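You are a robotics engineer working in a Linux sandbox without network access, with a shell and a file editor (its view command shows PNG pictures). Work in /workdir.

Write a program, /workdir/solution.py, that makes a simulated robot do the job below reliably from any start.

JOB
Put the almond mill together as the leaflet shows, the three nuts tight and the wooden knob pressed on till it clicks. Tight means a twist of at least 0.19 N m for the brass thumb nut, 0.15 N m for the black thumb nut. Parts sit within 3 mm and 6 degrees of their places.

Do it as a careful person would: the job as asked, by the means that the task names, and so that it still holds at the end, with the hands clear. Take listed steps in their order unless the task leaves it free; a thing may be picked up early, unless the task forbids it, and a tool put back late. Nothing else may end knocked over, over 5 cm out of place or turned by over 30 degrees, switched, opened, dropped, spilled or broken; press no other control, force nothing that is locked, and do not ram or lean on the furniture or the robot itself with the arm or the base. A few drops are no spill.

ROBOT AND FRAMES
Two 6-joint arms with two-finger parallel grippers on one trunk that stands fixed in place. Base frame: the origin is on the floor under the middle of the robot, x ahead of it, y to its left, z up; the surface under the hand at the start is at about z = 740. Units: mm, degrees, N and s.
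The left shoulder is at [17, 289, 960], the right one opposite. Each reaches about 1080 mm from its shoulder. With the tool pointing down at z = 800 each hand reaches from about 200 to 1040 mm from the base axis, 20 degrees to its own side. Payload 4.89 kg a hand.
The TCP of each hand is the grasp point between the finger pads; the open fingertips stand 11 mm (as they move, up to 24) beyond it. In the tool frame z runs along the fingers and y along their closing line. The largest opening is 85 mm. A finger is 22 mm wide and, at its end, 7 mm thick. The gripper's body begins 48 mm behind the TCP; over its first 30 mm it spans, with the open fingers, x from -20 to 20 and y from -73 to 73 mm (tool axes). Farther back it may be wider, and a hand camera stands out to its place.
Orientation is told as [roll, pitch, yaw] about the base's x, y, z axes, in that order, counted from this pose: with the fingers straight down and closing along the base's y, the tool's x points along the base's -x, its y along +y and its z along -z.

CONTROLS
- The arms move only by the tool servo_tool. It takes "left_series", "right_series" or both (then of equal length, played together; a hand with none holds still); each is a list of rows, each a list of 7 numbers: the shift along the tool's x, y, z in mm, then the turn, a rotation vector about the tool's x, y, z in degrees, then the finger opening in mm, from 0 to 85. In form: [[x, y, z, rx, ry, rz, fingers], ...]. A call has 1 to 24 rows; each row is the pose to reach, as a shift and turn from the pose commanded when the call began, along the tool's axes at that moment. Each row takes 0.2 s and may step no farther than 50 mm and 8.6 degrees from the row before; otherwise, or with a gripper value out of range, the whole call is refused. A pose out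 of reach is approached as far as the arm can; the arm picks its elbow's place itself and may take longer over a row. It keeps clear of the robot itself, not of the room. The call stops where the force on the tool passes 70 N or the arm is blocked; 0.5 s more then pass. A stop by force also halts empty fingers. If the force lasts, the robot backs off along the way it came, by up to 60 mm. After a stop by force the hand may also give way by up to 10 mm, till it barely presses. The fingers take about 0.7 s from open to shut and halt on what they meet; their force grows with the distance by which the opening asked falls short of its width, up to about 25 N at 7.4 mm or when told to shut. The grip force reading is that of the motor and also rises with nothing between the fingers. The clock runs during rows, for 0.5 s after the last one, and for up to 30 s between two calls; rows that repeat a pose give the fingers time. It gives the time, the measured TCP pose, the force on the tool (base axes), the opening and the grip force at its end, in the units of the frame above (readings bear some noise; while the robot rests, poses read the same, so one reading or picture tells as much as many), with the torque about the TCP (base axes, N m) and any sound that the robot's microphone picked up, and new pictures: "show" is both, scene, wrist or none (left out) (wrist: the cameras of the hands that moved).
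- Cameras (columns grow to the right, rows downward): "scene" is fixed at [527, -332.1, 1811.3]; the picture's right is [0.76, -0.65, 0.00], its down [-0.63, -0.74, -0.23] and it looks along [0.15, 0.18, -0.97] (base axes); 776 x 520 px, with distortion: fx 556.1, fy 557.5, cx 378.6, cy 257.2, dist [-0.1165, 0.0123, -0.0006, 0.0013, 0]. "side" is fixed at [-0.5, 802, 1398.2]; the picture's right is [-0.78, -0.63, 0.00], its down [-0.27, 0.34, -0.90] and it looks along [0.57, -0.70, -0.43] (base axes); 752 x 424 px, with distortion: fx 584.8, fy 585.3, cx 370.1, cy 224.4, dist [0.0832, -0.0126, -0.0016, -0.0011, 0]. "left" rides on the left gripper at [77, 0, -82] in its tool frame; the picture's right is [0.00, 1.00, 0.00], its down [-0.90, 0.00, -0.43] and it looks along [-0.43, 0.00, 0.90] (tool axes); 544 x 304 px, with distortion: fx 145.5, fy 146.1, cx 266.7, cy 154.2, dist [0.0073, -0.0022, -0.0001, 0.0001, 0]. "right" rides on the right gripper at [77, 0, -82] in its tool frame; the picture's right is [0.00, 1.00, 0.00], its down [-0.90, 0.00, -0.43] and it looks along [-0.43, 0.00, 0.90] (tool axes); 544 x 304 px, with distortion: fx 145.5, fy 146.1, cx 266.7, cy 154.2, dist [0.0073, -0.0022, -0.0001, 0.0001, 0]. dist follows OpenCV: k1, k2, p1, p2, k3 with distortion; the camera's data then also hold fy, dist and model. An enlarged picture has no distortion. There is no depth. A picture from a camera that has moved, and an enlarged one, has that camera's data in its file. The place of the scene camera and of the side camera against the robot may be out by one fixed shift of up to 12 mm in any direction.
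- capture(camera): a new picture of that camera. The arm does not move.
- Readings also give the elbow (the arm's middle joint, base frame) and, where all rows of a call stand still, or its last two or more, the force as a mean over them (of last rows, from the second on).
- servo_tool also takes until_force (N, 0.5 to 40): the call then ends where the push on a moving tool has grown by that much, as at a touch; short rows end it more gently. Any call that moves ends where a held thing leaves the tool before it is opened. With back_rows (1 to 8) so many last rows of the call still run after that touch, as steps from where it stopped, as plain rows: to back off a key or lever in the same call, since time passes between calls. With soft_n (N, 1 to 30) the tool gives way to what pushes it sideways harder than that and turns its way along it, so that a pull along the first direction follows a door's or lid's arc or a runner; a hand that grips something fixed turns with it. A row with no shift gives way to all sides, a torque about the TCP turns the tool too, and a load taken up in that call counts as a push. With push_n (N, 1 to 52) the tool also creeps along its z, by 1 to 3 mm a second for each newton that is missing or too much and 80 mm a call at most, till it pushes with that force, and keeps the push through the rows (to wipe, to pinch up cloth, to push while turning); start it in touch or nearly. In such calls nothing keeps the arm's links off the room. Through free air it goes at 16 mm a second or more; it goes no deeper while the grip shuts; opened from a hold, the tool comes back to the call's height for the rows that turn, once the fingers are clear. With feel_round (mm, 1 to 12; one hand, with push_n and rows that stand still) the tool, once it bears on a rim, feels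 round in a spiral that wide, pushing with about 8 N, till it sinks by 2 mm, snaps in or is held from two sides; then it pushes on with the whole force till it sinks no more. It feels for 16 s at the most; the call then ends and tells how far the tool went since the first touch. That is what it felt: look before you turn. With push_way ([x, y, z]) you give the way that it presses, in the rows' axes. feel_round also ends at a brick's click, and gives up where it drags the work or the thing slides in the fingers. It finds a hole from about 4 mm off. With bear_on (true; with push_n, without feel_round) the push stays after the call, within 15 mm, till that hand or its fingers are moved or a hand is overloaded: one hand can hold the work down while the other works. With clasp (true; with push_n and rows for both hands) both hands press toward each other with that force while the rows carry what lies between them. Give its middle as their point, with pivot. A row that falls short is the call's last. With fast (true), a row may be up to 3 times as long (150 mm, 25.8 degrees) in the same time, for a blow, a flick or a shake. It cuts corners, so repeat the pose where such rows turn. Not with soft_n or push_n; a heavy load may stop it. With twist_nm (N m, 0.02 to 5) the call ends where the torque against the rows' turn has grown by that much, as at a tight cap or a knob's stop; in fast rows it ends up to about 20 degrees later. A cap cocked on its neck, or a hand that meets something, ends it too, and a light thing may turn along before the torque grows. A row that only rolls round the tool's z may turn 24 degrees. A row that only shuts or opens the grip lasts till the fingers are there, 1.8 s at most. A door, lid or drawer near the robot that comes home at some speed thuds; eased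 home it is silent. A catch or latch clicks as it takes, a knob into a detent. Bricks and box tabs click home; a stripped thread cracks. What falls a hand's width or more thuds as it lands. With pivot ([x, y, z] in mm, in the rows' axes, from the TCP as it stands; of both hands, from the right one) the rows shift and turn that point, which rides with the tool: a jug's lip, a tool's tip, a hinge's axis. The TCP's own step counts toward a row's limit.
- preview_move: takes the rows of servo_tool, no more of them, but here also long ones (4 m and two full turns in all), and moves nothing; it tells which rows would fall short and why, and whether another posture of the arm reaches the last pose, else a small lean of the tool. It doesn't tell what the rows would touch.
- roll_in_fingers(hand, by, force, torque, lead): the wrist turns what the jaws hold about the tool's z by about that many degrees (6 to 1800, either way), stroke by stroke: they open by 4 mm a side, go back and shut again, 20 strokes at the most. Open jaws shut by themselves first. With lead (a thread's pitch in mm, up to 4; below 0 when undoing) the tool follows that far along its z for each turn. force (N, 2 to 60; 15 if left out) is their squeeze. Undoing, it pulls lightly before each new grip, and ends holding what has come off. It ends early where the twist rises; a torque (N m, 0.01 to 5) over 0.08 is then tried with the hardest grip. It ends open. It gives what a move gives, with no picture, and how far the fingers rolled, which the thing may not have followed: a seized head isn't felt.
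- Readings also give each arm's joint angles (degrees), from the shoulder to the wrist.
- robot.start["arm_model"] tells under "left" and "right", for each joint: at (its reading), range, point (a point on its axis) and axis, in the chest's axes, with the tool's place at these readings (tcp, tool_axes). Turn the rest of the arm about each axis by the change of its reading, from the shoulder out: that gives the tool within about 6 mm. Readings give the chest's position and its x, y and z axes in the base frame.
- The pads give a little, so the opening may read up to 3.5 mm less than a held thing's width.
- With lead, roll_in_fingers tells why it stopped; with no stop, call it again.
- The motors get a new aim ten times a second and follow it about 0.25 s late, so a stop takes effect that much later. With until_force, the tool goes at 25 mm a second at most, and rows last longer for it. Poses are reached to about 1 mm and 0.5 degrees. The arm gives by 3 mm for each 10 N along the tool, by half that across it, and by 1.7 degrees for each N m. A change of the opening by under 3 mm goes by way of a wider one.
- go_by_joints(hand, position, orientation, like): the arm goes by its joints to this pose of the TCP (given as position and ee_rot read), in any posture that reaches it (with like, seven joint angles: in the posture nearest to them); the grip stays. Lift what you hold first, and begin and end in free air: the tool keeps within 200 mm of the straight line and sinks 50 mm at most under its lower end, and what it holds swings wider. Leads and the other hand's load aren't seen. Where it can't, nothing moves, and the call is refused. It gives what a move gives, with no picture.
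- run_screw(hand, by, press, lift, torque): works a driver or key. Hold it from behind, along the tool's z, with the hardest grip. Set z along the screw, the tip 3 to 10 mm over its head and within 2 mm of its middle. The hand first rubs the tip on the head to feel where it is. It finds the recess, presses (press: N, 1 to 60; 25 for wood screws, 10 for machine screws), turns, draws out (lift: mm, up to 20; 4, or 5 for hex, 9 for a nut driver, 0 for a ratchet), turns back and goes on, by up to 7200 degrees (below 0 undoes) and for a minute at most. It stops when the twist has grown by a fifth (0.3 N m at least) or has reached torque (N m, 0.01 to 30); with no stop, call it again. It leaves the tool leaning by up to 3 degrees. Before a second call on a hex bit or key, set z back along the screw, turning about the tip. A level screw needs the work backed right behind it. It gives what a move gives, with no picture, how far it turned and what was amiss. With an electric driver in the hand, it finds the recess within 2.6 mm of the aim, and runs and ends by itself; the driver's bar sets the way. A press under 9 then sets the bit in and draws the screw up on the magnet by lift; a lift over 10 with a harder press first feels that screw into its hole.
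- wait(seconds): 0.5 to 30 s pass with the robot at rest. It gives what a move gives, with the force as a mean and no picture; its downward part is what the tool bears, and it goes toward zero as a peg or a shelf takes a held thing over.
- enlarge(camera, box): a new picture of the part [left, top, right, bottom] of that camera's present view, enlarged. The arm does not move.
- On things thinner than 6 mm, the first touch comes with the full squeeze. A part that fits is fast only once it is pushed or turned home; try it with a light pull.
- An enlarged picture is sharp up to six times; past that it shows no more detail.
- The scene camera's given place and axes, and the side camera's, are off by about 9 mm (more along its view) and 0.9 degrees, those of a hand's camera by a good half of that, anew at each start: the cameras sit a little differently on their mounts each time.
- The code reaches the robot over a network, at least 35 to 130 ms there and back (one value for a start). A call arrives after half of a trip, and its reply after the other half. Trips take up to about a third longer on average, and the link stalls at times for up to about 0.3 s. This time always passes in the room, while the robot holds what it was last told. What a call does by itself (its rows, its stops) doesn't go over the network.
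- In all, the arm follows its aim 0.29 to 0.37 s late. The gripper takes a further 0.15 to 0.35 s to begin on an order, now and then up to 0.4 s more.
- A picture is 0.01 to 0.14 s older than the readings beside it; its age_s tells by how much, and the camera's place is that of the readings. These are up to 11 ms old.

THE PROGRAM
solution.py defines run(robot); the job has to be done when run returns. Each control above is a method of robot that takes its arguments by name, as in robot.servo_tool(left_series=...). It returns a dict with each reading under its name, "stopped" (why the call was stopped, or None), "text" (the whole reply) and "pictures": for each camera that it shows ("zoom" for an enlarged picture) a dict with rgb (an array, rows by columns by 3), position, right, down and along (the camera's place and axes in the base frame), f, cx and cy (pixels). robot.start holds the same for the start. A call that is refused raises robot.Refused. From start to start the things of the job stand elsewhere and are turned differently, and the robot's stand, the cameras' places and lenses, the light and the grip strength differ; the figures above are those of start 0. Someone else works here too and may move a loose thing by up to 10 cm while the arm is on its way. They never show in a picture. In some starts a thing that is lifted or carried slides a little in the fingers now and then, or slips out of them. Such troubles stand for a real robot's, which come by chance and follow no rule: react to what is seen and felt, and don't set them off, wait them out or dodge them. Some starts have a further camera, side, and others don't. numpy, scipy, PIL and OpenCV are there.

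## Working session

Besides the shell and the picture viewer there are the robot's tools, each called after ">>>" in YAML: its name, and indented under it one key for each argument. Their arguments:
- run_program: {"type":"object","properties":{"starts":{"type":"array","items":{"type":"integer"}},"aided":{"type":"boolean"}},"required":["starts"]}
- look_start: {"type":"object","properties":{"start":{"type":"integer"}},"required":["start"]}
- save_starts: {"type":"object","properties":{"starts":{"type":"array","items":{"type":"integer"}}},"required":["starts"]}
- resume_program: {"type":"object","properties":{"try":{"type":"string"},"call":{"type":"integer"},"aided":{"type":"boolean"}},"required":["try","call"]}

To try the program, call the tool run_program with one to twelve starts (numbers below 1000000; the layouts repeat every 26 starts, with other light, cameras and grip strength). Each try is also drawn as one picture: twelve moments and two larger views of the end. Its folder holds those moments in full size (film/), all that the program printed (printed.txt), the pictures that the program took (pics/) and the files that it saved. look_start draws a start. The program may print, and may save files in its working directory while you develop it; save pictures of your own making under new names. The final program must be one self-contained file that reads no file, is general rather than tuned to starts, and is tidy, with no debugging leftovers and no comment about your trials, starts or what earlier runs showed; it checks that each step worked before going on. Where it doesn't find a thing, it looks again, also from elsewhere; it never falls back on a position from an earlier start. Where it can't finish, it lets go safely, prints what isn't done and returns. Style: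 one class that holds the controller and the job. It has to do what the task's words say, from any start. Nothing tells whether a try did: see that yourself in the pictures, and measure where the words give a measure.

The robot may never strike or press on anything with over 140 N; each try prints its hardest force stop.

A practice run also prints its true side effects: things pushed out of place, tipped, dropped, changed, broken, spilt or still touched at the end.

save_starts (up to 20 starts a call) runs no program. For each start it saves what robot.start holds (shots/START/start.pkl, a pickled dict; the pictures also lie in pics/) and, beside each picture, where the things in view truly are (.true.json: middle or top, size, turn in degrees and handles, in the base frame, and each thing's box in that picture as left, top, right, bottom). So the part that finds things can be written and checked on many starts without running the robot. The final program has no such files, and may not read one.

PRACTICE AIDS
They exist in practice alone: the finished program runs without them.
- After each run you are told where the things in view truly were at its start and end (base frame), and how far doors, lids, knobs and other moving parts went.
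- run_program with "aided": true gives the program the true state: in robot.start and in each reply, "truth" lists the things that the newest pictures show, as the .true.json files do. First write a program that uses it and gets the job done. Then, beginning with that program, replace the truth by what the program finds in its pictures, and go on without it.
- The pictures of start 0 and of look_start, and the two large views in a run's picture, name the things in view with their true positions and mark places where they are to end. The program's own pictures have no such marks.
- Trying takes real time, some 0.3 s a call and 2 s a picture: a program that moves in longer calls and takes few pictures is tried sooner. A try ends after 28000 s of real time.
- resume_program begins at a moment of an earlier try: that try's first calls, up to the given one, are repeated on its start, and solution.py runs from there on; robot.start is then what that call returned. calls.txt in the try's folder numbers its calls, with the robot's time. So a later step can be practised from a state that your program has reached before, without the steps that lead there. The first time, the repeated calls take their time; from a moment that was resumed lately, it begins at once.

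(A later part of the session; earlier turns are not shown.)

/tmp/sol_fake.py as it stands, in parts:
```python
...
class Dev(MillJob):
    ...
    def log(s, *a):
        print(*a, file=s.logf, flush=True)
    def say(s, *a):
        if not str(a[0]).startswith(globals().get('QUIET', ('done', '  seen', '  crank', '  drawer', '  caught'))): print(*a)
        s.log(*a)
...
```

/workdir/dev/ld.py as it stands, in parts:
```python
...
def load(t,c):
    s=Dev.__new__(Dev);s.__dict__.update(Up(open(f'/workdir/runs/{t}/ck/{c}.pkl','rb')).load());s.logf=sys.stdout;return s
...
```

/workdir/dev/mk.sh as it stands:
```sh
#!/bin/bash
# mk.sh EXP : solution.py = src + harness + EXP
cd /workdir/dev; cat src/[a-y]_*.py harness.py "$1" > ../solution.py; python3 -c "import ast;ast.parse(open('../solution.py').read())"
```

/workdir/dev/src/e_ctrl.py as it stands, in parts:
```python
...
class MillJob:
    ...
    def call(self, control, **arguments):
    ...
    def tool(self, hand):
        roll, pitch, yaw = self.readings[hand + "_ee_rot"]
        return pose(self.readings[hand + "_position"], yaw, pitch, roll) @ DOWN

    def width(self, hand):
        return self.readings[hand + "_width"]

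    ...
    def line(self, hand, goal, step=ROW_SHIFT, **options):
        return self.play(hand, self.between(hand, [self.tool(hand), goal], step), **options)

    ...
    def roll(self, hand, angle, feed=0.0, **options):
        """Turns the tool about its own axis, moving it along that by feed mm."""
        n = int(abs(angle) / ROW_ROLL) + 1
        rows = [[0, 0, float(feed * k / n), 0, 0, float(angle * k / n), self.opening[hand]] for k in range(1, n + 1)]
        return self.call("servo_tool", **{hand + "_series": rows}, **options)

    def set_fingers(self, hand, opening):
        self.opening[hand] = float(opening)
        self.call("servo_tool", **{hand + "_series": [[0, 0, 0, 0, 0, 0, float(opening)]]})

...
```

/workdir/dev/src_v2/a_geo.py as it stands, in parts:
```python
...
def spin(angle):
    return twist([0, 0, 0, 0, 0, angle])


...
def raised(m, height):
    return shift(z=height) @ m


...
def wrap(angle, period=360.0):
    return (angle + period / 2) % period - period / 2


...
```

```bash
cd /workdir/runs; cat 020_start28/printed.txt | head -40; grep -n "tighten" 020_start28/log.txt | cut -c1-330 | sed -n 1,60p
```

```text
survey ['mill body'] [(array([844., 328.]), array([24., 13., 46.]))]
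  slid brass thumb nut 40 [-1.42  0.03  1.41 -0.01  3.52 -0.  ] 0.3 0.52
  slid flour drawer 53 [-1.57 -0.04  1.72  0.02 -2.53 -0.12] 0.55 0.67
  slid flour drawer 57 [ 0.93 -0.   -1.58  0.02  3.36 -0.09] 0.66 0.77
  slid brass thumb nut 275 [-1.64 -0.01 -1.56  0.    6.54  0.  ] 0.39 0.55
Trouble with the first brass nut: the brass thumb nut does not get tight
  at 355 <lambda>/fit_brass_nut/tighten
survey ['brass thumb nut'] []
  left on mill brass thumb nut [-0.64 -0.03 -1.27  0.04  0.07  0.01] 0.73 114
  slid brass thumb nut 420 [-2.74  0.    6.25  0.   -5.98 -0.  ] 0.22 0.61
Trouble with the second brass nut: the brass thumb nut does not get tight
  at 510 <lambda>/fit_brass_nut/tighten
survey ['brass thumb nut'] []
  left on mill brass thumb nut [-0.1   1.01 -1.84 -0.3  -0.2  -0.02] 0.71 113
  slid bronze bush 601 [-1.44 -0.03  1.    0.02  2.55  0.  ] 0.55 0.87
The mill is put together.
calls 877 clock 1626
484:302 t442 <lambda>/fit_brass_nut/tighten/roll   R [728.0, -215.7, 927.9] [0.0, 0.0, 166.2] F[0.1, -0.4, 0.7] T[0.0, 0.01, 0.05] w32.2  
485:303 t443 <lambda>/fit_brass_nut/tighten/set_fingers   R [728.0, -215.6, 928.0] [0.0, 0.0, 165.7] F[-0.7, -0.2, -0.3] T[0.01, 0.0, 0.0] w26.2  
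486:304 t446 <lambda>/fit_brass_nut/tighten/roll  {'twist_nm': 0.08} R [728.1, -215.5, 927.0] [-0.1, -0.1, -154.1] F[0.5, -1.1, 0.0] T[-0.01, 0.01, 0.03] w26.2  
487:305 t448 <lambda>/fit_brass_nut/tighten/set_fingers   R [728.1, -215.5, 927.1] [-0.2, -0.1, -154.1] F[0.1, -0.1, -0.3] T[-0.01, -0.02, 0.02] w34.1  
488:306 t451 <lambda>/fit_brass_nut/tighten/roll   R [727.7, -215.4, 927.4] [0.0, 0.1, 165.9] F[0.7, 0.3, 0.2] T[0.01, 0.03, 0.02] w34.1  
489:307 t453 <lambda>/fit_brass_nut/tighten/set_fingers   R [727.6, -215.5, 927.5] [0.0, 0.1, 165.9] F[-1.1, -0.2, -0.2] T[-0.01, 0.03, 0.03] w25.5  
490:308 t457 <lambda>/fit_brass_nut/tighten/roll  {'twist_nm': 0.08} R [727.8, -215.5, 926.6] [0.1, -0.1, -154.1] F[0.2, -0.6, 2.6] T[-0.05, 0.05, 0.05] w25.3  
491:309 t459 <lambda>/fit_brass_nut/tighten/set_fingers   R [727.7, -215.3, 925.5] [0.0, -0.1, -154.3] F[-0.2, 1.2, -0.1] T[-0.01, 0.03, -0.01] w33.4  
492:310 t462 <lambda>/fit_brass_nut/tighten/roll   R [727.8, -215.3, 926.3] [0.2, -0.1, 166.2] F[1.1, 0.3, 0.1] T[0.01, 0.01, 0.03] w33.4  
493:311 t464 <lambda>/fit_brass_nut/tighten/set_fingers   R [727.8, -215.3, 926.4] [0.2, 0.0, 166.2] F[-0.4, 0.7, -0.5] T[0.0, 0.01, 0.0] w25.7  
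494:312 t467 <lambda>/fit_brass_nut/tighten/roll  {'twist_nm': 0.08} R [727.8, -215.3, 925.7] [0.0, 0.0, -153.7] F[-0.8, 0.0, -0.1] T[-0.05, 0.04, 0.02] w25.7  
495:313 t468 <lambda>/fit_brass_nut/tighten/set_fingers   R [727.8, -215.3, 925.7] [0.0, 0.0, -153.8] F[0.2, 0.2, -0.4] T[-0.01, 0.02, -0.02] w33.9  
496:314 t472 <lambda>/fit_brass_nut/tighten/roll   R [727.7, -215.8, 924.7] [0.3, 0.0, 166.1] F[-0.7, 0.9, 0.6] T[-0.04, -0.05, -0.06] w33.9  
497:315 t473 <lambda>/fit_brass_nut/tighten/set_fingers   R [727.7, -215.3, 924.6] [0.3, 0.0, 166.1] F[-0.1, 1.3, 0.3] T[0.06, 0.0, 0.0] w26.2  
498:316 t477 <lambda>/fit_brass_nut/tighten/roll  {'twist_nm': 0.08} R [727.4, -215.6, 923.8] [0.0, 0.1, -154.1] F[-0.1, 0.0, 0.2] T[-0.04, -0.02, -0.01] w26.2  
499:317 t478 <lambda>/fit_brass_nut/tighten/set_fingers   R [727.4, -215.5, 923.8] [0.0, 0.1, -154.1] F[-0.1, 0.5, -0.1] T[0.01, 0.01, 0.0] w33.9  
500:318 t482 <lambda>/fit_brass_nut/tighten/roll   R [727.5, -215.5, 923.8] [0.2, 0.0, 166.1] F[0.5, 0.4, 1.1] T[-0.02, -0.02, 0.0] w33.9  
501:319 t483 <lambda>/fit_brass_nut/tighten/set_fingers   R [727.5, -215.4, 924.0] [0.1, 0.1, 166.1] F[-0.3, 0.7, -0.2] T[0.0, 0.02, 0.0] w25.4  
502:320 t487 <lambda>/fit_brass_nut/tighten/roll  {'twist_nm': 0.08} R [727.7, -215.6, 923.1] [-0.1, -0.1, -153.9] F[0.4, -0.4, -0.3] T[-0.01, 0.01, 0.02] w25.4  
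503:321 t488 <lambda>/fit_brass_nut/tighten/set_fingers   R [727.7, -215.6, 923.1] [-0.1, -0.1, -153.9] F[-0.3, -0.6, -0.4] T[-0.02, 0.0, 0.0] w33.6  
504:322 t492 <lambda>/fit_brass_nut/tighten/roll   R [727.2, -215.3, 923.1] [0.1, 0.0, 165.8] F[0.2, 0.5, 0.0] T[0.01, -0.04, 0.01] w33.6  
505:323 t494 <lambda>/fit_brass_nut/tighten/set_fingers   R [727.1, -215.3, 923.2] [0.1, 0.0, 165.8] F[0.7, -0.1, 0.4] T[-0.04, 0.03, 0.03] w25.9  
506:324 t497 <lambda>/fit_brass_nut/tighten/roll  {'twist_nm': 0.08} R [727.0, -215.6, 922.6] [-0.1, -0.5, -154.4] F[-3.0, -1.6, 0.3] T[-0.05, 0.03, 0.04] w25.6  
507:325 t499 <lambda>/fit_brass_nut/tighten/set_fingers   R [727.0, -215.7, 922.7] [-0.1, -0.5, -154.6] F[0.4, -0.8, -0.1] T[0.01, 0.01, -0.01] w34.2  
508:326 t502 <lambda>/fit_brass_nut/tighten/roll   R [728.2, -215.8, 922.1] [0.2, 0.0, 166.6] F[-0.1, 0.4, 0.3] T[-0.02, -0.02, -0.05] w34.2  
509:327 t504 <lambda>/fit_brass_nut/tighten/set_fingers   R [728.2, -215.6, 922.2] [0.2, 0.0, 166.6] F[-0.7, -0.2, 2.2] T[-0.01, 0.04, 0.0] w26.0  
510:328 t508 <lambda>/fit_brass_nut/tighten/roll  {'twist_nm': 0.08} R [728.0, -215.5, 921.6] [-0.1, 0.1, -97.4] F[-0.4, 0.5, -0.1] T[0.03, 0.0, -0.14] w25.3 stopped in row 13 (right hand): the torque grew by the amount asked; the commanded pose is now the measured one stopped in row 13 (right hand): the torque grew by the amoun
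511:329 t537 <lambda>/fit_brass_nut/tighten roll_in_fingers {'by': 200, 'torque': 0.27, 'lead': 1.0} R [727.9, -215.5, 921.3] [-0.1, 0.3, -56.7] F[0.1, -0.1, -0.4] T[0.02, 0.0, -0.01] w38.9  fingers rolled: 200.0 | strokes: 3
512:330 t538 <lambda>/fit_brass_nut/tighten/set_fingers   R [727.9, -215.5, 921.3] [-0.1, 0.3, -56.7] F[0.2, 0.5, -0.8] T[0.0, -0.01, 0.0] w34.1  
513:331 t541 <lambda>/fit_brass_nut/tighten/roll   R [728.3, -215.8, 920.9] [-0.3, -0.2, 165.9] F[0.2, -0.7, 0.0] T[-0.02, 0.01, -0.03] w34.1  
514:332 t542 <lambda>/fit_brass_nut/tighten/set_fingers   R [727.9, -215.7, 921.0] [-0.2, -0.4, 165.9] F[0.2, 0.9, 0.4] T[0.1, 0.01, -0.06] w25.0  
515:333 t543 <lambda>/fit_brass_nut/tighten/roll  {'twist_nm': 0.08} R [727.9, -215.7, 921.0] [-0.1, -0.4, 161.5] F[0.5, 1.5, 0.1] T[0.0, 0.01, 0.0] w25.0 stopped in row 2 (right hand): the torque grew by the amount asked; the commanded pose is now the measured one stopped in row 2 (right hand): the torque grew by the amount ask
516:334 t553 <lambda>/fit_brass_nut/tighten roll_in_fingers {'by': 200, 'torque': 0.27, 'lead': 1.0} R [728.3, -216.0, 920.7] [0.0, 0.3, -37.2] F[0.4, -0.3, -0.5] T[0.01, -0.03, 0.02] w39.2  fingers rolled: 200.0 | strokes: 2
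517:335 t555 <lambda>/fit_brass_nut/tighten/set_fingers   R [728.3, -216.0, 920.7] [0.0, 0.3, -37.2] F[0.3, -0.5, -0.3] T[0.03, -0.01, -0.01] w34.1  
518:336 t557 <lambda>/fit_brass_nut/tighten/roll   R [728.7, -215.6, 920.4] [-0.1, -0.5, 165.8] F[-0.4, 0.1, -0.1] T[0.02, -0.02, -0.02] w34.1  
519:337 t559 <lambda>/fit_brass_nut/tighten/set_fingers   R [728.6, -215.9, 920.5] [-0.1, -0.5, 165.7] F[-0.4, 0.6, 0.3] T[-0.1, 0.01, -0.03] w25.7  
520:338 t560 <lambda>/fit_brass_nut/tighten/roll  {'twist_nm': 0.08} R [728.5, -215.9, 920.6] [0.0, -0.5, 161.0] F[0.1, 0.7, -0.6] T[0.02, -0.01, -0.01] w25.0 stopped in row 2 (right hand): the torque grew by the amount asked; the commanded pose is now the measured one stopped in row 2 (right hand): the torque grew by the amount
521:339 t570 <lambda>/fit_brass_nut/tighten roll_in_fingers {'by': 200, 'torque': 0.27, 'lead': 1.0} R [728.1, -215.6, 920.3] [-0.1, 0.7, -37.8] F[-0.5, -0.2, -0.6] T[0.03, 0.02, 0.0] w39.1  fingers rolled: 200.0 | strokes: 2
522:340 t571 <lambda>/fit_brass_nut/tighten/set_fingers   R [728.1, -215.6, 920.4] [-0.1, 0.7, -37.8] F[-0.3, 0.6, 0.0] T[0.02, -0.02, 0.03] w34.0  
523:341 t574 <lambda>/fit_brass_nut/tighten/roll   R [728.4, -215.2, 920.0] [0.0, -0.5, 165.8] F[0.3, -0.8, 0.1] T[0.02, 0.02, 0.0] w34.0  
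524:342 t575 <lambda>/fit_brass_nut/tighten/set_fingers   R [728.4, -215.7, 920.2] [0.0, -0.5, 165.7] F[0.4, 0.9, -0.1] T[-0.04, 0.0, -0.07] w25.9  
525:343 t576 <lambda>/fit_brass_nut/tighten/roll  {'twist_nm': 0.08} R [728.3, -215.7, 920.2] [0.0, -0.5, 160.8] F[0.3, -0.5, 0.2] T[0.0, 0.01, -0.1] w25.1 stopped in row 2 (right hand): the torque grew by the amount asked; the commanded pose is now the measured one stopped in row 2 (right hand): the torque grew by the amount as
526:344 t586 <lambda>/fit_brass_nut/tighten roll_in_fingers {'by': 200, 'torque': 0.27, 'lead': 1.0} R [728.3, -215.8, 920.0] [0.0, 0.6, -38.7] F[0.0, 0.3, -0.1] T[0.0, -0.02, -0.02] w39.1  fingers rolled: 200.0 | strokes: 2
527:345 t588 <lambda>/fit_brass_nut/tighten/set_fingers   R [728.3, -215.8, 920.0] [0.0, 0.6, -38.7] F[-0.5, 0.7, 0.1] T[0.0, 0.0, 0.02] w34.0  
528:346 t590 <lambda>/fit_brass_nut/tighten/roll   R [728.2, -214.4, 919.6] [0.2, -0.6, 165.9] F[0.6, -0.5, 0.0] T[0.0, 0.01, 0.0] w34.0  
529:347 t592 <lambda>/fit_brass_nut/tighten/set_fingers   R [727.7, -215.4, 919.7] [0.1, -0.4, 165.8] F[-1.7, -2.6, 0.2] T[-0.12, 0.04, -0.08] w25.7  
530:348 t593 <lambda>/fit_brass_nut/tighten/roll  {'twist_nm': 0.08} R [728.5, -215.6, 919.9] [0.3, -0.4, 159.3] F[0.2, -0.9, -0.2] T[-0.04, -0.06, 0.02] w25.3 stopped in row 2 (right hand): the torque grew by the amount asked; the commanded pose is now the measured one stopped in row 2 (right hand): the torque grew by the amoun
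531:349 t604 <lambda>/fit_brass_nut/tighten roll_in_fingers {'by': 200, 'torque': 0.27, 'lead': 1.0} R [727.7, -215.3, 919.5] [-0.3, 0.4, -39.8] F[-1.0, -0.3, 0.6] T[-0.03, 0.0, 0.0] w38.7  fingers rolled: 200.0 | strokes: 2
532:350 t605 <lambda>/fit_brass_nut/tighten/set_fingers   R [727.7, -215.3, 919.5] [-0.3, 0.4, -39.8] F[0.3, -0.3, 0.0] T[0.01, 0.0, 0.0] w34.2  
533:351 t608 <lambda>/fit_brass_nut/tighten/roll   R [727.8, -215.2, 918.9] [0.2, -0.3, 166.1] F[-0.2, 0.5, 0.7] T[-0.03, 0.04, 0.02] w34.2  
534:352 t610 <lambda>/fit_brass_nut/tighten/set_fingers   R [727.9, -215.3, 919.0] [0.2, -0.3, 166.0] F[0.3, 0.3, -0.8] T[-0.04, -0.02, -0.03] w25.8  
535:353 t611 <lambda>/fit_brass_nut/tighten/roll  {'twist_nm': 0.08} R [727.9, -215.2, 919.0] [0.2, -0.3, 157.4] F[-0.4, 0.5, 0.5] T[0.01, 0.02, 0.03] w25.8 stopped in row 2 (right hand): the torque grew by the amount asked; the commanded pose is now the measured one stopped in row 2 (right hand): the torque grew by the amount a
536:354 t621 <lambda>/fit_brass_nut/tighten roll_in_fingers {'by': 200, 'torque': 0.27, 'lead': 1.0} R [728.4, -215.9, 918.7] [-0.2, 0.3, -41.0] F[0.5, 0.2, 0.3] T[-0.01, 0.01, -0.02] w38.8  fingers rolled: 200.0 | strokes: 2
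537:355 t622 <lambda>/fit_brass_nut/tighten/set_fingers   R [728.4, -215.9, 918.7] [-0.2, 0.3, -41.0] F[0.5, 0.3, 0.5] T[0.02, 0.02, 0.02] w34.0  
538:  at 355 <lambda>/fit_brass_nut/tighten
561:372 t645 <lambda>/fit_brass_nut/tighten/roll   R [728.2, -217.0, 920.1] [-0.3, 0.0, 165.6] F[-0.1, 0.2, -0.6] T[0.01, -0.02, -0.02] w35.9  
562:373 t647 <lambda>/fit_brass_nut/tighten/set_fingers   R [728.3, -215.7, 920.4] [-0.3, 0.1, 165.6] F[0.4, 3.7, 0.0] T[0.16, -0.02, -0.05] w25.4  
563:374 t648 <lambda>/fit_brass_nut/tighten/roll  {'twist_nm': 0.08} R [728.4, -215.8, 920.5] [-0.4, 0.0, 158.5] F[0.7, 1.0, 1.5] T[-0.04, 0.02, -0.05] w25.2 stopped in row 2 (right hand): the torque grew by the amount asked; the commanded pose is now the measured one stopped in row 2 (right hand): the torque grew by the amount 
564:375 t658 <lambda>/fit_brass_nut/tighten roll_in_fingers {'by': 200, 'torque': 0.27, 'lead': 1.0} R [727.5, -215.5, 920.0] [0.6, 0.0, -40.5] F[0.6, 0.2, 0.3] T[0.0, -0.01, 0.02] w38.9  fingers rolled: 200.0 | strokes: 2
565:376 t659 <lambda>/fit_brass_nut/tighten/set_fingers   R [727.5, -215.5, 920.0] [0.6, 0.0, -40.5] F[0.6, -1.0, 1.1] T[-0.03, 0.02, -0.04] w34.0  
```

```bash
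cd /workdir/runs; grep -n "roll_in_fingers" 020_start28/log.txt | cut -c1-400 | sed -n 6,60p; for d in 019_start3 019_start7 019_start15 020_start30 020_start31 020_start34; do echo $d; grep "roll_in_fingers" $d/log.txt | cut -c1-420; done
```

```text
536:354 t621 <lambda>/fit_brass_nut/tighten roll_in_fingers {'by': 200, 'torque': 0.27, 'lead': 1.0} R [728.4, -215.9, 918.7] [-0.2, 0.3, -41.0] F[0.5, 0.2, 0.3] T[-0.01, 0.01, -0.02] w38.8  fingers rolled: 200.0 | strokes: 2
564:375 t658 <lambda>/fit_brass_nut/tighten roll_in_fingers {'by': 200, 'torque': 0.27, 'lead': 1.0} R [727.5, -215.5, 920.0] [0.6, 0.0, -40.5] F[0.6, 0.2, 0.3] T[0.0, -0.01, 0.02] w38.9  fingers rolled: 200.0 | strokes: 2
569:380 t674 <lambda>/fit_brass_nut/tighten roll_in_fingers {'by': 200, 'torque': 0.27, 'lead': 1.0} R [728.1, -215.6, 919.9] [0.3, 0.2, -41.7] F[-0.5, -0.4, -0.3] T[0.01, 0.02, 0.0] w38.8  fingers rolled: 200.0 | strokes: 2
574:385 t691 <lambda>/fit_brass_nut/tighten roll_in_fingers {'by': 200, 'torque': 0.27, 'lead': 1.0} R [727.3, -215.1, 919.5] [0.3, 0.3, -42.9] F[0.3, -0.6, -0.3] T[0.01, 0.0, 0.01] w38.7  fingers rolled: 200.0 | strokes: 2
579:390 t709 <lambda>/fit_brass_nut/tighten roll_in_fingers {'by': 200, 'torque': 0.27, 'lead': 1.0} R [728.0, -215.7, 918.7] [0.1, 0.5, -43.3] F[-0.4, 0.3, 0.0] T[0.0, -0.03, -0.01] w39.2  fingers rolled: 200.0 | strokes: 2
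584:395 t726 <lambda>/fit_brass_nut/tighten roll_in_fingers {'by': 200, 'torque': 0.27, 'lead': 1.0} R [727.9, -215.5, 918.2] [0.2, 0.5, -44.2] F[0.0, 0.4, 0.2] T[0.02, -0.03, -0.02] w38.7  fingers rolled: 200.0 | strokes: 2
589:400 t744 <lambda>/fit_brass_nut/tighten roll_in_fingers {'by': 200, 'torque': 0.27, 'lead': 1.0} R [727.8, -215.8, 917.5] [0.1, 0.5, -44.9] F[-0.2, -0.4, 0.6] T[0.01, -0.03, -0.02] w39.0  fingers rolled: 200.0 | strokes: 2
594:405 t762 <lambda>/fit_brass_nut/tighten roll_in_fingers {'by': 200, 'torque': 0.27, 'lead': 1.0} R [727.9, -215.3, 916.3] [0.0, 0.6, -45.3] F[0.3, 0.3, 0.7] T[0.0, 0.01, -0.03] w39.2  fingers rolled: 200.0 | strokes: 2
599:410 t781 <lambda>/fit_brass_nut/tighten roll_in_fingers {'by': 200, 'torque': 0.27, 'lead': 1.0} R [727.6, -215.3, 915.9] [-0.1, -0.5, 154.7] F[1.0, 0.0, 0.8] T[0.0, 0.01, 0.01] w38.3 the twist at the wrist rose to the torque asked for fingers rolled: 0.0 | strokes: 2 | stopped: the twist at the wrist rose to the torque asked for
700:484 t934 <lambda>/fit_brass_nut/tighten roll_in_fingers {'by': 200, 'torque': 0.27, 'lead': 1.0} L [725.2, -91.7, 921.8] [-0.2, 0.3, -140.8] F[-0.1, 0.2, -0.1] T[0.01, 0.0, 0.04] w39.0  fingers rolled: 200.0 | strokes: 2
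705:489 t951 <lambda>/fit_brass_nut/tighten roll_in_fingers {'by': 200, 'torque': 0.27, 'lead': 1.0} L [725.4, -91.5, 921.5] [-0.1, 0.4, -69.2] F[-0.2, -0.7, -0.8] T[0.03, 0.0, 0.01] w38.8  fingers rolled: 200.0 | strokes: 2
710:494 t969 <lambda>/fit_brass_nut/tighten roll_in_fingers {'by': 200, 'torque': 0.27, 'lead': 1.0} L [725.5, -91.8, 921.6] [-0.2, 0.5, -68.9] F[-0.8, -0.3, -0.3] T[-0.01, 0.0, 0.03] w39.0  fingers rolled: 200.0 | strokes: 2
715:499 t986 <lambda>/fit_brass_nut/tighten roll_in_fingers {'by': 200, 'torque': 0.27, 'lead': 1.0} L [725.6, -91.6, 921.0] [-0.2, 0.3, -68.5] F[-0.1, -0.3, 0.5] T[-0.01, 0.03, -0.02] w38.5  fingers rolled: 200.0 | strokes: 2
720:504 t1003 <lambda>/fit_brass_nut/tighten roll_in_fingers {'by': 200, 'torque': 0.27, 'lead': 1.0} L [725.4, -91.6, 920.3] [-0.2, 0.4, -69.7] F[0.4, -0.1, 0.5] T[0.0, -0.01, -0.01] w39.0  fingers rolled: 200.0 | strokes: 2
725:509 t1020 <lambda>/fit_brass_nut/tighten roll_in_fingers {'by': 200, 'torque': 0.27, 'lead': 1.0} L [725.5, -91.5, 920.2] [-0.1, 0.3, -69.3] F[0.4, 0.2, -0.2] T[0.0, 0.02, -0.02] w38.9  fingers rolled: 200.0 | strokes: 2
753:530 t1057 <lambda>/fit_brass_nut/tighten roll_in_fingers {'by': 200, 'torque': 0.27, 'lead': 1.0} R [726.0, -91.7, 919.7] [-0.3, 0.1, -24.2] F[-0.5, -0.6, -0.3] T[0.02, 0.01, 0.03] w39.2  fingers rolled: 200.0 | strokes: 2
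758:535 t1074 <lambda>/fit_brass_nut/tighten roll_in_fingers {'by': 200, 'torque': 0.27, 'lead': 1.0} R [725.5, -91.5, 918.9] [-0.2, 0.1, -24.4] F[0.3, -0.1, 0.8] T[0.02, -0.03, 0.03] w39.5  fingers rolled: 200.0 | strokes: 2
763:540 t1100 <lambda>/fit_brass_nut/tighten roll_in_fingers {'by': 200, 'torque': 0.27, 'lead': 1.0} R [725.5, -91.6, 918.7] [-0.3, 0.0, 3.2] F[0.0, 0.0, -0.3] T[-0.03, 0.02, -0.01] w38.9  fingers rolled: 200.0 | strokes: 3
768:545 t1125 <lambda>/fit_brass_nut/tighten roll_in_fingers {'by': 200, 'torque': 0.27, 'lead': 1.0} R [725.6, -91.3, 918.5] [-0.2, 0.0, 2.9] F[-0.7, -0.1, -0.3] T[0.01, 0.04, 0.02] w38.9  fingers rolled: 200.0 | strokes: 3
773:550 t1150 <lambda>/fit_brass_nut/tighten roll_in_fingers {'by': 200, 'torque': 0.27, 'lead': 1.0} R [725.1, -91.5, 917.9] [0.2, 0.0, 2.3] F[0.7, -0.5, 0.0] T[-0.02, -0.02, -0.01] w38.9  fingers rolled: 200.0 | strokes: 3
778:555 t1174 <lambda>/fit_brass_nut/tighten roll_in_fingers {'by': 200, 'torque': 0.27, 'lead': 1.0} R [725.6, -91.6, 917.3] [0.0, 0.2, -28.4] F[-0.3, 0.2, -0.4] T[-0.02, 0.0, 0.02] w38.8  fingers rolled: 200.0 | strokes: 3
783:560 t1199 <lambda>/fit_brass_nut/tighten roll_in_fingers {'by': 200, 'torque': 0.27, 'lead': 1.0} R [725.1, -91.7, 915.9] [0.0, -0.1, 68.0] F[0.5, -0.7, 0.3] T[0.01, -0.01, 0.03] w38.9 the twist at the wrist rose to the torque asked for fingers rolled: 153.0 | strokes: 3 | stopped: the twist at the wrist rose to the torque asked for
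1167:827 t1566 fit_black_nut/tighten roll_in_fingers {'by': 200, 'torque': 0.23, 'lead': 1.0} R [728.5, -152.5, 953.0] [0.0, 0.5, 40.6] F[-0.1, -0.6, 0.7] T[-0.01, 0.03, -0.01] w39.6 the twist at the wrist rose to the torque asked for fingers rolled: 77.0 | strokes: 3 | stopped: the twist at the wrist rose to the torque asked for
019_start3
302 t529 <lambda>/fit_brass_nut/tighten roll_in_fingers {'by': 200, 'torque': 0.27, 'lead': 1.0} R [702.7, -138.9, 921.6] [0.0, -0.1, -89.2] F[-0.1, 1.0, -0.3] T[-0.01, -0.01, 0.0] w38.5 the twist at the wrist rose to the torque asked for fingers rolled: 7.0 | strokes: 2 | stopped: the twist at the wrist rose to the torque asked for
376 t671 <lambda>/fit_brass_nut/tighten roll_in_fingers {'by': 200, 'torque': 0.27, 'lead': 1.0} L [711.0, -14.8, 922.5] [-0.1, 0.1, -142.0] F[0.2, 0.8, -0.6] T[0.02, 0.01, 0.02] w38.4 the twist at the wrist rose to the torque asked for fingers rolled: 17.0 | strokes: 2 | stopped: the twist at the wrist rose to the torque asked for
543 t957 fit_black_nut/tighten roll_in_fingers {'by': 200, 'torque': 0.23, 'lead': 1.0} L [706.6, -77.5, 952.7] [0.1, -0.3, -34.5] F[0.8, -0.1, 0.0] T[0.01, 0.02, -0.01] w38.6 the twist at the wrist rose to the torque asked for fingers rolled: 51.0 | strokes: 3 | stopped: the twist at the wrist rose to the torque asked for
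019_start7
323 t504 <lambda>/fit_brass_nut/tighten roll_in_fingers {'by': 200, 'torque': 0.27, 'lead': 1.0} R [754.7, -182.5, 921.1] [0.1, -0.1, -89.7] F[0.0, 0.6, 0.9] T[0.06, -0.03, -0.01] w38.5 the twist at the wrist rose to the torque asked for fingers rolled: 9.0 | strokes: 2 | stopped: the twist at the wrist rose to the torque asked for
391 t624 <lambda>/fit_brass_nut/tighten roll_in_fingers {'by': 200, 'torque': 0.27, 'lead': 1.0} R [754.8, -59.1, 922.5] [0.1, 0.1, -82.0] F[1.1, 0.0, -0.6] T[0.02, 0.01, 0.0] w38.4 the twist at the wrist rose to the torque asked for fingers rolled: 9.0 | strokes: 2 | stopped: the twist at the wrist rose to the torque asked for
626 t988 fit_black_nut/tighten roll_in_fingers {'by': 200, 'torque': 0.23, 'lead': 1.0} R [755.5, -120.8, 949.2] [-0.1, 0.1, -2.1] F[-0.1, 0.1, -0.4] T[0.04, 0.02, -0.04] w38.7 the twist at the wrist rose to the torque asked for fingers rolled: 32.0 | strokes: 3 | stopped: the twist at the wrist rose to the torque asked for
019_start15
330 t534 <lambda>/fit_brass_nut/tighten roll_in_fingers {'by': 200, 'torque': 0.27, 'lead': 1.0} R [747.4, -216.8, 921.8] [-0.2, -0.1, -100.4] F[-0.4, 0.6, -0.3] T[-0.01, -0.01, -0.02] w38.8 the twist at the wrist rose to the torque asked for fingers rolled: 9.0 | strokes: 2 | stopped: the twist at the wrist rose to the torque asked for
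386 t647 <lambda>/fit_brass_nut/tighten roll_in_fingers {'by': 200, 'torque': 0.27, 'lead': 1.0} L [748.0, -91.4, 920.6] [0.0, -0.2, -141.6] F[0.3, -1.2, -0.6] T[0.01, 0.02, -0.02] w38.7 the twist at the wrist rose to the torque asked for fingers rolled: 9.0 | strokes: 2 | stopped: the twist at the wrist rose to the torque asked for
554 t900 fit_black_nut/tighten roll_in_fingers {'by': 200, 'torque': 0.23, 'lead': 1.0} R [746.6, -154.2, 951.3] [0.0, 0.2, -2.5] F[0.3, 0.1, -0.3] T[0.01, 0.03, -0.02] w38.3 the twist at the wrist rose to the torque asked for fingers rolled: 51.0 | strokes: 3 | stopped: the twist at the wrist rose to the torque asked for
020_start30
307 t503 <lambda>/fit_brass_nut/tighten roll_in_fingers {'by': 200, 'torque': 0.27, 'lead': 1.0} R [720.2, -178.1, 922.1] [0.1, 0.3, -57.0] F[-0.2, 0.2, 0.5] T[-0.01, 0.03, -0.02] w38.3 the twist at the wrist rose to the torque asked for fingers rolled: 28.0 | strokes: 2 | stopped: the twist at the wrist rose to the torque asked for
362 t612 <lambda>/fit_brass_nut/tighten roll_in_fingers {'by': 200, 'torque': 0.27, 'lead': 1.0} R [631.1, -91.6, 922.1] [0.0, 0.0, -98.0] F[0.6, 0.9, -1.0] T[0.01, -0.01, -0.03] w38.4 the twist at the wrist rose to the torque asked for fingers rolled: 8.0 | strokes: 2 | stopped: the twist at the wrist rose to the torque asked for
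520 t865 fit_black_nut/tighten roll_in_fingers {'by': 200, 'torque': 0.23, 'lead': 1.0} L [674.9, -134.8, 952.7] [0.5, 0.0, -37.3] F[0.3, 0.3, -0.7] T[-0.04, 0.0, -0.03] w38.3 the twist at the wrist rose to the torque asked for fingers rolled: 51.0 | strokes: 3 | stopped: the twist at the wrist rose to the torque asked for
020_start31
301 t503 <lambda>/fit_brass_nut/tighten roll_in_fingers {'by': 200, 'torque': 0.27, 'lead': 1.0} R [762.1, -267.8, 923.3] [-0.1, -0.3, -115.6] F[0.7, 0.3, 0.3] T[-0.01, 0.0, 0.02] w38.3 the twist at the wrist rose to the torque asked for fingers rolled: 8.0 | strokes: 2 | stopped: the twist at the wrist rose to the torque asked for
361 t624 <lambda>/fit_brass_nut/tighten roll_in_fingers {'by': 200, 'torque': 0.27, 'lead': 1.0} R [767.1, -143.0, 922.9] [-0.2, -0.3, -114.8] F[0.4, 0.5, 0.4] T[0.0, 0.0, -0.03] w38.3 the twist at the wrist rose to the torque asked for fingers rolled: 8.0 | strokes: 2 | stopped: the twist at the wrist rose to the torque asked for
593 t948 fit_black_nut/tighten roll_in_fingers {'by': 200, 'torque': 0.23, 'lead': 1.0} R [763.6, -205.8, 952.0] [0.1, -0.2, 10.2] F[0.2, 0.4, 0.3] T[0.02, 0.01, -0.03] w38.4 the twist at the wrist rose to the torque asked for fingers rolled: 51.0 | strokes: 3 | stopped: the twist at the wrist rose to the torque asked for
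020_start34
352 t587 <lambda>/fit_brass_nut/tighten roll_in_fingers {'by': 200, 'torque': 0.27, 'lead': 1.0} L [673.9, -162.7, 920.0] [0.0, -0.1, -94.4] F[-0.3, 0.1, -0.2] T[-0.03, 0.0, -0.02] w39.3 the twist at the wrist rose to the torque asked for fingers rolled: 26.0 | strokes: 2 | stopped: the twist at the wrist rose to the torque asked for
411 t705 <lambda>/fit_brass_nut/tighten roll_in_fingers {'by': 200, 'torque': 0.27, 'lead': 1.0} L [682.6, -38.2, 922.6] [-0.2, -0.2, -142.6] F[0.3, -0.1, 0.7] T[-0.01, 0.01, 0.01] w38.4 the twist at the wrist rose to the torque asked for fingers rolled: 9.0 | strokes: 2 | stopped: the twist at the wrist rose to the torque asked for
569 t959 fit_black_nut/tighten roll_in_fingers {'by': 200, 'torque': 0.23, 'lead': 1.0} L [677.1, -101.6, 952.3] [-0.1, 0.3, -35.5] F[0.7, -0.4, 0.7] T[0.0, 0.01, 0.0] w39.5 the twist at the wrist rose to the torque asked for fingers rolled: 52.0 | strokes: 3 | stopped: the twist at the wrist rose to the torque asked for
```

```bash
cd /workdir/dev; cat ld.py tr.py; python3 - <<'E'
from ld import *
import pickle
st=load('020_start28',870)
r=st.readings if hasattr(st,'readings') else st['readings']
for t in r['truth']:
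    print({k:v for k,v in t.items() if k not in('box',)})
E
```

```text
"load a checkpoint offline: s=load(try,call)"
import os,sys
exec(open('/workdir/solution.py').read())
def load(t,c):
    s=Dev.__new__(Dev);s.__dict__.update(Up(open(f'/workdir/runs/{t}/ck/{c}.pkl','rb')).load());s.logf=sys.stdout;return s
def picture(t,c):
    calls=[int(l.split()[0]) for l in open(f'/workdir/runs/{t}/calls.txt') if 'enlarge' in l and l.split()[0].isdigit()]
    fs=sorted(glob.glob(f'/workdir/runs/{t}/pics/*_zoom.png'),key=lambda f:int(os.path.basename(f).split('_')[0]))
    f=fs[calls.index(c)-len(calls)];p=json.load(open(f[:-4]+'.json'));p['rgb']=cv2.imread(f)[...,::-1];return p
def replay(t,c):
    "state just after enlarge call c; its look() returns that picture"
    s=load(t,c-1);p=picture(t,c);s.n=c
    s.call=lambda *a,**k:dict(pictures={'zoom':p});s.hand=min(SIDES,key=lambda h:length((s.tool(h)@s.mount[h])[:3,3]-p['position']))
    s.view=s.look(s.hand,np.zeros((1,3)),0);s.p=p;return s
def tpose(s,kind,near=None):
    c=[truth_pose(t) for t in load(s.t,s.n).readings['truth'] if t['name']==kind.name];return c
"tr.py TRY name [name]: truth over time, printed when it changes"
exec(open('/workdir/dev/ld.py').read())
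t=sys.argv[1];names=sys.argv[2:];last={}
for c in sorted(int(os.path.basename(f)[:-4]) for f in glob.glob(f'/workdir/runs/{t}/ck/*.pkl')):
    s=load(t,c)
    for n in names:
        v=[(tuple(x['centre']),x['yaw'],x['tilt']) for x in s.readings.get('truth') or [] if n in x['name']]
        if v and v!=last.get(n): print(c,'st',s.stage,n,v);last[n]=v
{'name': 'mill body', 'centre': [727.0, -153.0, 821.0], 'size': [170.0, 120.0, 163.0], 'yaw': -89.0, 'tilt': 0, 'foot_top_z': [740.0, 903.0]}
{'name': 'flour drawer', 'centre': [710.0, -154.0, 768.0], 'size': [59.0, 109.0, 40.0], 'yaw': -89.0, 'tilt': 0, 'foot_top_z': [748.0, 788.0]}
{'name': 'bronze bush', 'centre': [726.0, -153.0, 796.0], 'size': [24.0, 24.0, 17.0], 'yaw': -102.0, 'tilt': 0, 'foot_top_z': [788.0, 805.0]}
{'name': 'mill spindle', 'centre': [726.0, -153.0, 861.0], 'size': [18.0, 18.0, 143.0], 'yaw': -41.0, 'tilt': 1, 'foot_top_z': [790.0, 933.0]}
{'name': 'grinding cone', 'centre': [726.0, -153.0, 820.0], 'size': [31.0, 31.0, 22.0], 'yaw': -41.0, 'tilt': 1, 'foot_top_z': [809.0, 831.0]}
{'name': 'grinding ring', 'centre': [727.0, -154.0, 811.0], 'size': [52.0, 51.0, 30.0], 'yaw': 93.0, 'tilt': 0, 'foot_top_z': [796.0, 826.0]}
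{'name': 'mill hopper', 'centre': [727.0, -154.0, 844.0], 'size': [77.0, 77.0, 53.0], 'yaw': 154.0, 'tilt': 0, 'foot_top_z': [818.0, 871.0]}
{'name': 'mill bridge', 'centre': [727.0, -153.0, 888.0], 'size': [152.0, 26.0, 8.0], 'yaw': 91.0, 'tilt': 0, 'foot_top_z': [884.0, 892.0]}
{'name': 'bronze bush', 'centre': [727.0, -153.0, 892.0], 'size': [24.0, 24.0, 17.0], 'yaw': 106.0, 'tilt': 0, 'foot_top_z': [884.0, 901.0]}
{'name': 'red collar', 'centre': [727.0, -154.0, 907.0], 'size': [29.0, 29.0, 12.0], 'yaw': 29.0, 'tilt': 0, 'foot_top_z': [901.0, 913.0]}
{'name': 'mill crank', 'centre': [705.0, -186.0, 925.0], 'size': [100.0, 22.0, 24.0], 'yaw': -124.0, 'tilt': 1, 'foot_top_z': [913.0, 938.0]}
{'name': 'brass thumb nut', 'centre': [728.0, -215.0, 899.0], 'size': [26.0, 26.0, 14.0], 'yaw': -159.0, 'tilt': 0, 'foot_top_z': [892.0, 906.0]}
{'name': 'brass thumb nut', 'centre': [725.0, -91.0, 899.0], 'size': [26.0, 26.0, 14.0], 'yaw': 64.0, 'tilt': 0, 'foot_top_z': [892.0, 906.0]}
{'name': 'black thumb nut', 'centre': [726.0, -154.0, 931.0], 'size': [26.0, 26.0, 19.0], 'yaw': 147.0, 'tilt': 1, 'foot_top_z': [921.0, 941.0]}
{'name': 'wooden knob', 'centre': [684.0, -217.0, 941.0], 'size': [29.0, 29.0, 39.0], 'yaw': -39.0, 'tilt': 1, 'foot_top_z': [921.0, 960.0]}
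{'name': 'leaflet', 'centre': [987.0, -137.0, 873.0], 'size': [420.0, 193.0, 265.0], 'yaw': -91.0, 'tilt': 0, 'foot_top_z': [740.0, 1005.0]}
```

```bash
cd /workdir/dev; cat > e8.py <<'E'
from ld import *
import re
for t in sorted(glob.glob('/workdir/runs/019*')+glob.glob('/workdir/runs/020*')+glob.glob('/workdir/runs/018*')):
    t=os.path.basename(t); out=[]
    for l in open(f'/workdir/runs/{t}/log.txt'):
        if 'close_on/set_fingers' in l:
            c=int(l.split()[0]); h='left' if ' L [' in l else 'right'
            try: r=load(t,c).readings
            except Exception as e: continue
            out.append(f"{h[0]}{r[h+'_grasp_force']:.0f}")
    print(t,' '.join(out))
E
python3 e8.py; cat ../runs/020_start26/printed.txt; cat ../runs/020_start34/printed.txt; cat ../runs/020_start32/printed.txt; cat ../runs/020_start42/printed.txt
```

```text
018_start0 r25 r25 r25 l25 l25 l24 l25 r25 r25 r25
018_start1 r38 l39 l39 r39 l39 r39 r38 l38 r38 l38 l39
018_start12 l36 l36 l36 l36 l36 l36 l36 l35 r36 r36 r35
018_start4 r23 r22 r24 l22 l23 l23 l23 l22 l23
019_start15 l21 l22 r22 l22 l21 l22 r22 r19 r0 r21 r22 r22 l21 l22 r22 r22 r21 l22 r22
019_start16 r27 l17 l0 r26
019_start3 r42 r42 r42 l42 l42 l41 l42 r42 r42 r42 r42 l42 l42 r42 r42 r42 l42 r42 r42
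019_start7 l41 l42 r42 l42 l42 l42 r42 l42 r42 r42 r42 r42 l42 r42 r42 r41 l42 r42 l42 r42
020_start26 r40 r40 r39 r40 l40 l40 l40 l39 r39 r39
020_start27 r27 l27 l27 r26 r26 l27
020_start28 l22 l22 l22 r21 r22 r22 r22 r21 r21 r22 r22 l21 l22 r22 r22 r22 l22 r21
020_start30 r30 r30 r30 r29 l30 l29 r30 r30 r30 r30 l30 r30 l30 l30 r30 r30
020_start31 l35 l35 r34 r35 r35 r35 r35 r35 r35 r35 l35 r35 r35 r35 l35 r35
020_start32 
020_start34 r44 l44 l44 r44 r44 r43 r44 r44 r44 r44 r44 r44 l44 l44 l44 r44 r44 l43 r44 l44
020_start42 
survey ['mill body'] []
Trouble with the drawer: the flour drawer left the fingers
  at 52 fit_drawer/slide_drawer_in/fetch/take/line/play/check_load
survey [] []
Trouble with the bridge: the mill bridge left the fingers
  at 269 <lambda>/stack/lower_onto/bring/hold_over/travel/play/check_load
Trouble with the bridge: no clear way for the right arm
  at 269 withdraw/park/travel
Trouble with the bridge: no clear way for the right arm
  at 269 withdraw/park/travel
calls 269 clock 411
survey ['mill body'] []
Trouble with the drawer: the right arm fell short
  at 69 fit_drawer/slide_drawer_in/make_room_for/slide_mill/find_body/travel/play
survey [] []
  slid flour drawer 109 [ 0.44 -0.03 -1.15 -0.    3.34  0.17] 0.67 0.89
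  slid grinding cone 193 [-2.57 -0.    2.17  0.01  3.88  0.  ] 0.46 0.72
  slid brass thumb nut 306 [-6.09  0.01  6.94 -0.   -2.7   0.  ] 0.38 0.55
  slid brass thumb nut 309 [ 3.31  0.02 -5.51 -0.01  4.38 -0.  ] 0.37 0.51
  slid brass thumb nut 362 [-2.35 -0.    0.84 -0.    2.72 -0.  ] 0.31 0.58
The mill is put together.
calls 612 clock 1010
survey ['mill body'] [(array([586.,  76.]), array([ 5., 41., 46.]))]
Trouble with the drawer: no way to move the flour drawer
  at 32 fit_drawer/slide_drawer_in/fetch/free_up/set_aside
survey [] [(array([602.,  70.]), array([ 5., 41., 46.]))]
Trouble with the drawer: no way to move the flour drawer
  at 41 fit_drawer/slide_drawer_in/fetch/free_up/set_aside
survey [] [(array([602.,  70.]), array([ 5., 41., 46.]))]
Trouble with the drawer: no way to move the flour drawer
  at 50 fit_drawer/slide_drawer_in/fetch/free_up/set_aside
calls 50 clock 82
survey ['mill body'] [(array([ 673., -112.]), array([12., 12., 46.]))]
Trouble with the drawer: no place for the mill with room before its slot
  at 32 fit_drawer/slide_drawer_in/make_room_for/slide_mill/cheapest
survey [] [(array([655., -97.]), array([12., 12., 46.]))]
Trouble with the drawer: no place for the mill with room before its slot
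  at 41 fit_drawer/slide_drawer_in/make_room_for/slide_mill/cheapest
survey [] [(array([655., -97.]), array([12., 12., 46.]))]
Trouble with the drawer: no place for the mill with room before its slot
  at 50 fit_drawer/slide_drawer_in/make_room_for/slide_mill/cheapest
calls 50 clock 82
```

```bash
cd /workdir/dev; cat > x7.py <<'E'
RESUME=[('020_start28',329)]
def run(robot):
    s=Dev(robot); h='right'
    try:
        def tq(n=4):
            v=[]
            for _ in range(n):
                s.call('wait',seconds=0.5); v.append(s.readings[h+'_wrist_torque'][2])
            return np.array(v)
        s.roll(h,-120)
        print('free',tq())
        s.set_fingers(h,0); print('grip',s.readings[h+'_grasp_force'],s.width(h),tq())
        for k in range(5):
            s.roll(h,4); print('roll',k,s.readings[h+'_ee_rot'][2],tq(3))
        r=s.call('servo_tool',right_series=[[0,0,0,0,0,3*k,0] for k in range(1,12)]);print(r['text'][-900:])
        s.set_fingers(h,36)
        for t in (0.21,0.23,0.25,0.27):
            r=s.call('roll_in_fingers',hand=h,by=40,torque=t,lead=1.0); print(t,r['stopped'],r['text'].split('\n')[-3:], s.tool(h)[2,3])
        for t in (0.25,0.27):
            r=s.call('roll_in_fingers',hand=h,by=40,torque=t,lead=1.0,force=60); print(t,r['stopped'],r['text'].split('\n')[-3:], s.tool(h)[2,3])
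    except Exception: s.say(traceback.format_exc()[-900:])
E
./mk.sh x7.py; head -3 ../runs/020_start28/calls.txt; sed -n 328,332p ../runs/020_start28/calls.txt | cut -c1-200
```

```text
1 2.7 s servo_tool
2 4.5 s servo_tool
3 4.5 s enlarge
328 507.8 s servo_tool
329 536.6 s roll_in_fingers
330 537.9 s servo_tool
331 540.6 s servo_tool
332 541.9 s servo_tool
```

>>> resume_program:
  try: "020_start28"
  call: 329
  aided: true

```text
start 28: the program ran to its end; ended at 675 s after 38 calls; force stops 0; side effects: none; picture: runs/021_start28/film.png
truly, at the start (base frame, mm): mill body middle [726.0, -153.0, 821.0], turned -89.0 degrees; flour drawer middle [647.0, -5.0, 760.0], turned 89.0 degrees; bronze bush middle [559.0, -44.0, 748.0], turned -113.0 degrees; mill spindle middle [819.0, 18.0, 816.0], turned -90.0 degrees; grinding cone middle [622.0, 89.0, 751.0], turned -78.0 degrees; grinding ring middle [717.0, 154.0, 755.0], turned 120.0 degrees; mill hopper middle [988.0, -463.0, 766.0], turned 94.0 degrees; mill bridge middle [607.0, -549.0, 744.0], turned 88.0 degrees; bronze bush middle [898.0, 140.0, 748.0], turned 144.0 degrees; red collar middle [741.0, -433.0, 746.0], turned -16.0 degrees; mill crank middle [595.0, -341.0, 752.0], turned -32.0 degrees; brass thumb nut middle [604.0, -144.0, 747.0], turned -109.0 degrees; brass thumb nut middle [780.0, -600.0, 747.0], turned 29.0 degrees; black thumb nut middle [613.0, 138.0, 749.0], turned -175.0 degrees; wooden knob middle [755.0, -342.0, 759.0], turned -49.0 degrees; parts block middle [818.0, 68.0, 750.0], turned -90.0 degrees
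truly, at the end (base frame, mm): mill body middle [726.0, -153.0, 821.0], turned -89.0 degrees; flour drawer middle [710.0, -154.0, 768.0], turned -89.0 degrees; bronze bush middle [726.0, -154.0, 796.0], turned -94.0 degrees; mill spindle middle [726.0, -154.0, 861.0], turned -121.0 degrees; grinding cone middle [726.0, -155.0, 820.0], turned -121.0 degrees; grinding ring middle [727.0, -154.0, 811.0], turned 93.0 degrees; mill hopper middle [726.0, -154.0, 844.0], turned 154.0 degrees; mill bridge middle [727.0, -153.0, 888.0], turned 91.0 degrees; bronze bush middle [898.0, 140.0, 748.0], turned 144.0 degrees; red collar middle [741.0, -433.0, 746.0], turned -16.0 degrees; mill crank middle [595.0, -341.0, 752.0], turned -32.0 degrees; brass thumb nut middle [728.0, -215.0, 899.0], turned -156.0 degrees; brass thumb nut middle [780.0, -600.0, 747.0], turned 29.0 degrees; black thumb nut middle [613.0, 138.0, 749.0], turned -175.0 degrees; wooden knob middle [755.0, -342.0, 759.0], turned -49.0 degrees; leaflet middle [987.0, -137.0, 873.0], turned -91.0 degrees
free [-0.02 -0.01  0.01  0.02]
grip 21.4 25.8 [0.02 0.04 0.07 0.09]
roll 0 59.8 [0.07 0.06 0.05]
roll 1 55.6 [0.09 0.03 0.03]
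roll 2 51.5 [ 0.06  0.   -0.01]
roll 3 47.6 [ 0.04 -0.05 -0.1 ]
roll 4 43.6 [ 0.07  0.09 -0.01]
clock: 572.0
left_position: [270.3, 287.5, 1057.8]
left_ee_rot: [0.0, -0.2, 0.2]
left_contact_force: [0.6, 0.2, -0.3]
left_wrist_torque: [0.01, 0.0, 0.0]
left_width: 24.4
left_grasp_force: 0.1
left_joint angles: [-0.4, -41.7, 0.0, 128.4, 86.9, 90.0, -0.2]
left_elbow: [-222.1, 411.1, 1275.6]
right_position: [727.9, -215.6, 921.2]
right_ee_rot: [0.4, 0.1, 10.7]
right_contact_force: [-1.0, 2.0, 0.6]
right_wrist_torque: [0.04, 0.02, 0.19]
right_width: 25.1
right_grasp_force: 22.0
right_joint angles: [5.8, 32.2, 0.0, 81.3, 113.3, 89.6, -4.8]
right_elbow: [284.1, -389.7, 1320.2]
right joints allow a turn about the tool's z of: [180.0, -170.0]
chest position: [0.0, 0.2, 960.0]
chest axes: [[1.0, 0.0, 0.0], [0.0, 1.0, -0.0001], [0.0, 0.0001, 1.0]]
0.21 None ['chest axes: [[1.0, 0.0, 0.0], [0.0, 1.0, 0.0], [0.0, 0.0, 1.0]]', 'fingers rolled: 40.0', 'strokes: 2'] 921.0
0.23 None ['chest axes: [[1.0, 0.0, 0.0], [0.0, 1.0, 0.0], [0.0, 0.0, 1.0]]', 'fingers rolled: 40.0', 'strokes: 2'] 920.9
0.25 None ['chest axes: [[1.0, 0.0, 0.0], [0.0, 1.0, 0.0], [0.0, 0.0, 1.0]]', 'fingers rolled: 40.0', 'strokes: 2'] 920.8
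0.27 None ['chest axes: [[1.0, 0.0, 0.0], [0.0, 1.0, 0.0], [0.0, 0.0, 1.0]]', 'fingers rolled: 40.0', 'strokes: 2'] 920.9
0.25 None ['chest axes: [[1.0, 0.0, 0.0], [0.0, 1.0, 0.0], [0.0, 0.0, 1.0]]', 'fingers rolled: 40.0', 'strokes: 2'] 920.8
0.27 None ['chest axes: [[1.0, 0.0, 0.0], [0.0, 1.0, 0.0], [0.0, 0.0, 1.0]]', 'fingers rolled: 40.0', 'strokes: 2'] 920.8
```

```bash
cd /workdir/dev; cat > x7.py <<'E'
RESUME=[('020_start28',329)]
def run(robot):
    s=Dev(robot); h='right'
    try:
        home=s.tool(h)
        def nut():
            s.call('capture',camera='scene')
            return [t['yaw'] for t in s.readings['truth'] if t['name']=='brass thumb nut' and t['centre'][2]>800]
        for dz,step in ((0,3),(0,20),(-3,3),(3,3)):
            out=[]
            for t in (0.12,0.16,0.2,0.24,0.28,0.33):
                s.set_fingers(h,34); s.line(h,raised(home,dz)@spin(-100))
                s.set_fingers(h,0); y0=s.readings[h+'_ee_rot'][2]; t0=s.readings[h+'_wrist_torque'][2]
                r=s.call('servo_tool',right_series=[[0,0,0,0,0,step*k,0] for k in range(1,int(63/step)+1)],twist_nm=t)
                out.append((t,t0,bool(r['stopped']),round(wrap(y0-s.readings[h+'_ee_rot'][2]))))
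                if not r['stopped']: break
            print(dz,step,out,nut())
    except Exception: s.say(traceback.format_exc()[-900:])
E
./mk.sh x7.py
```

```text
(no output)
```

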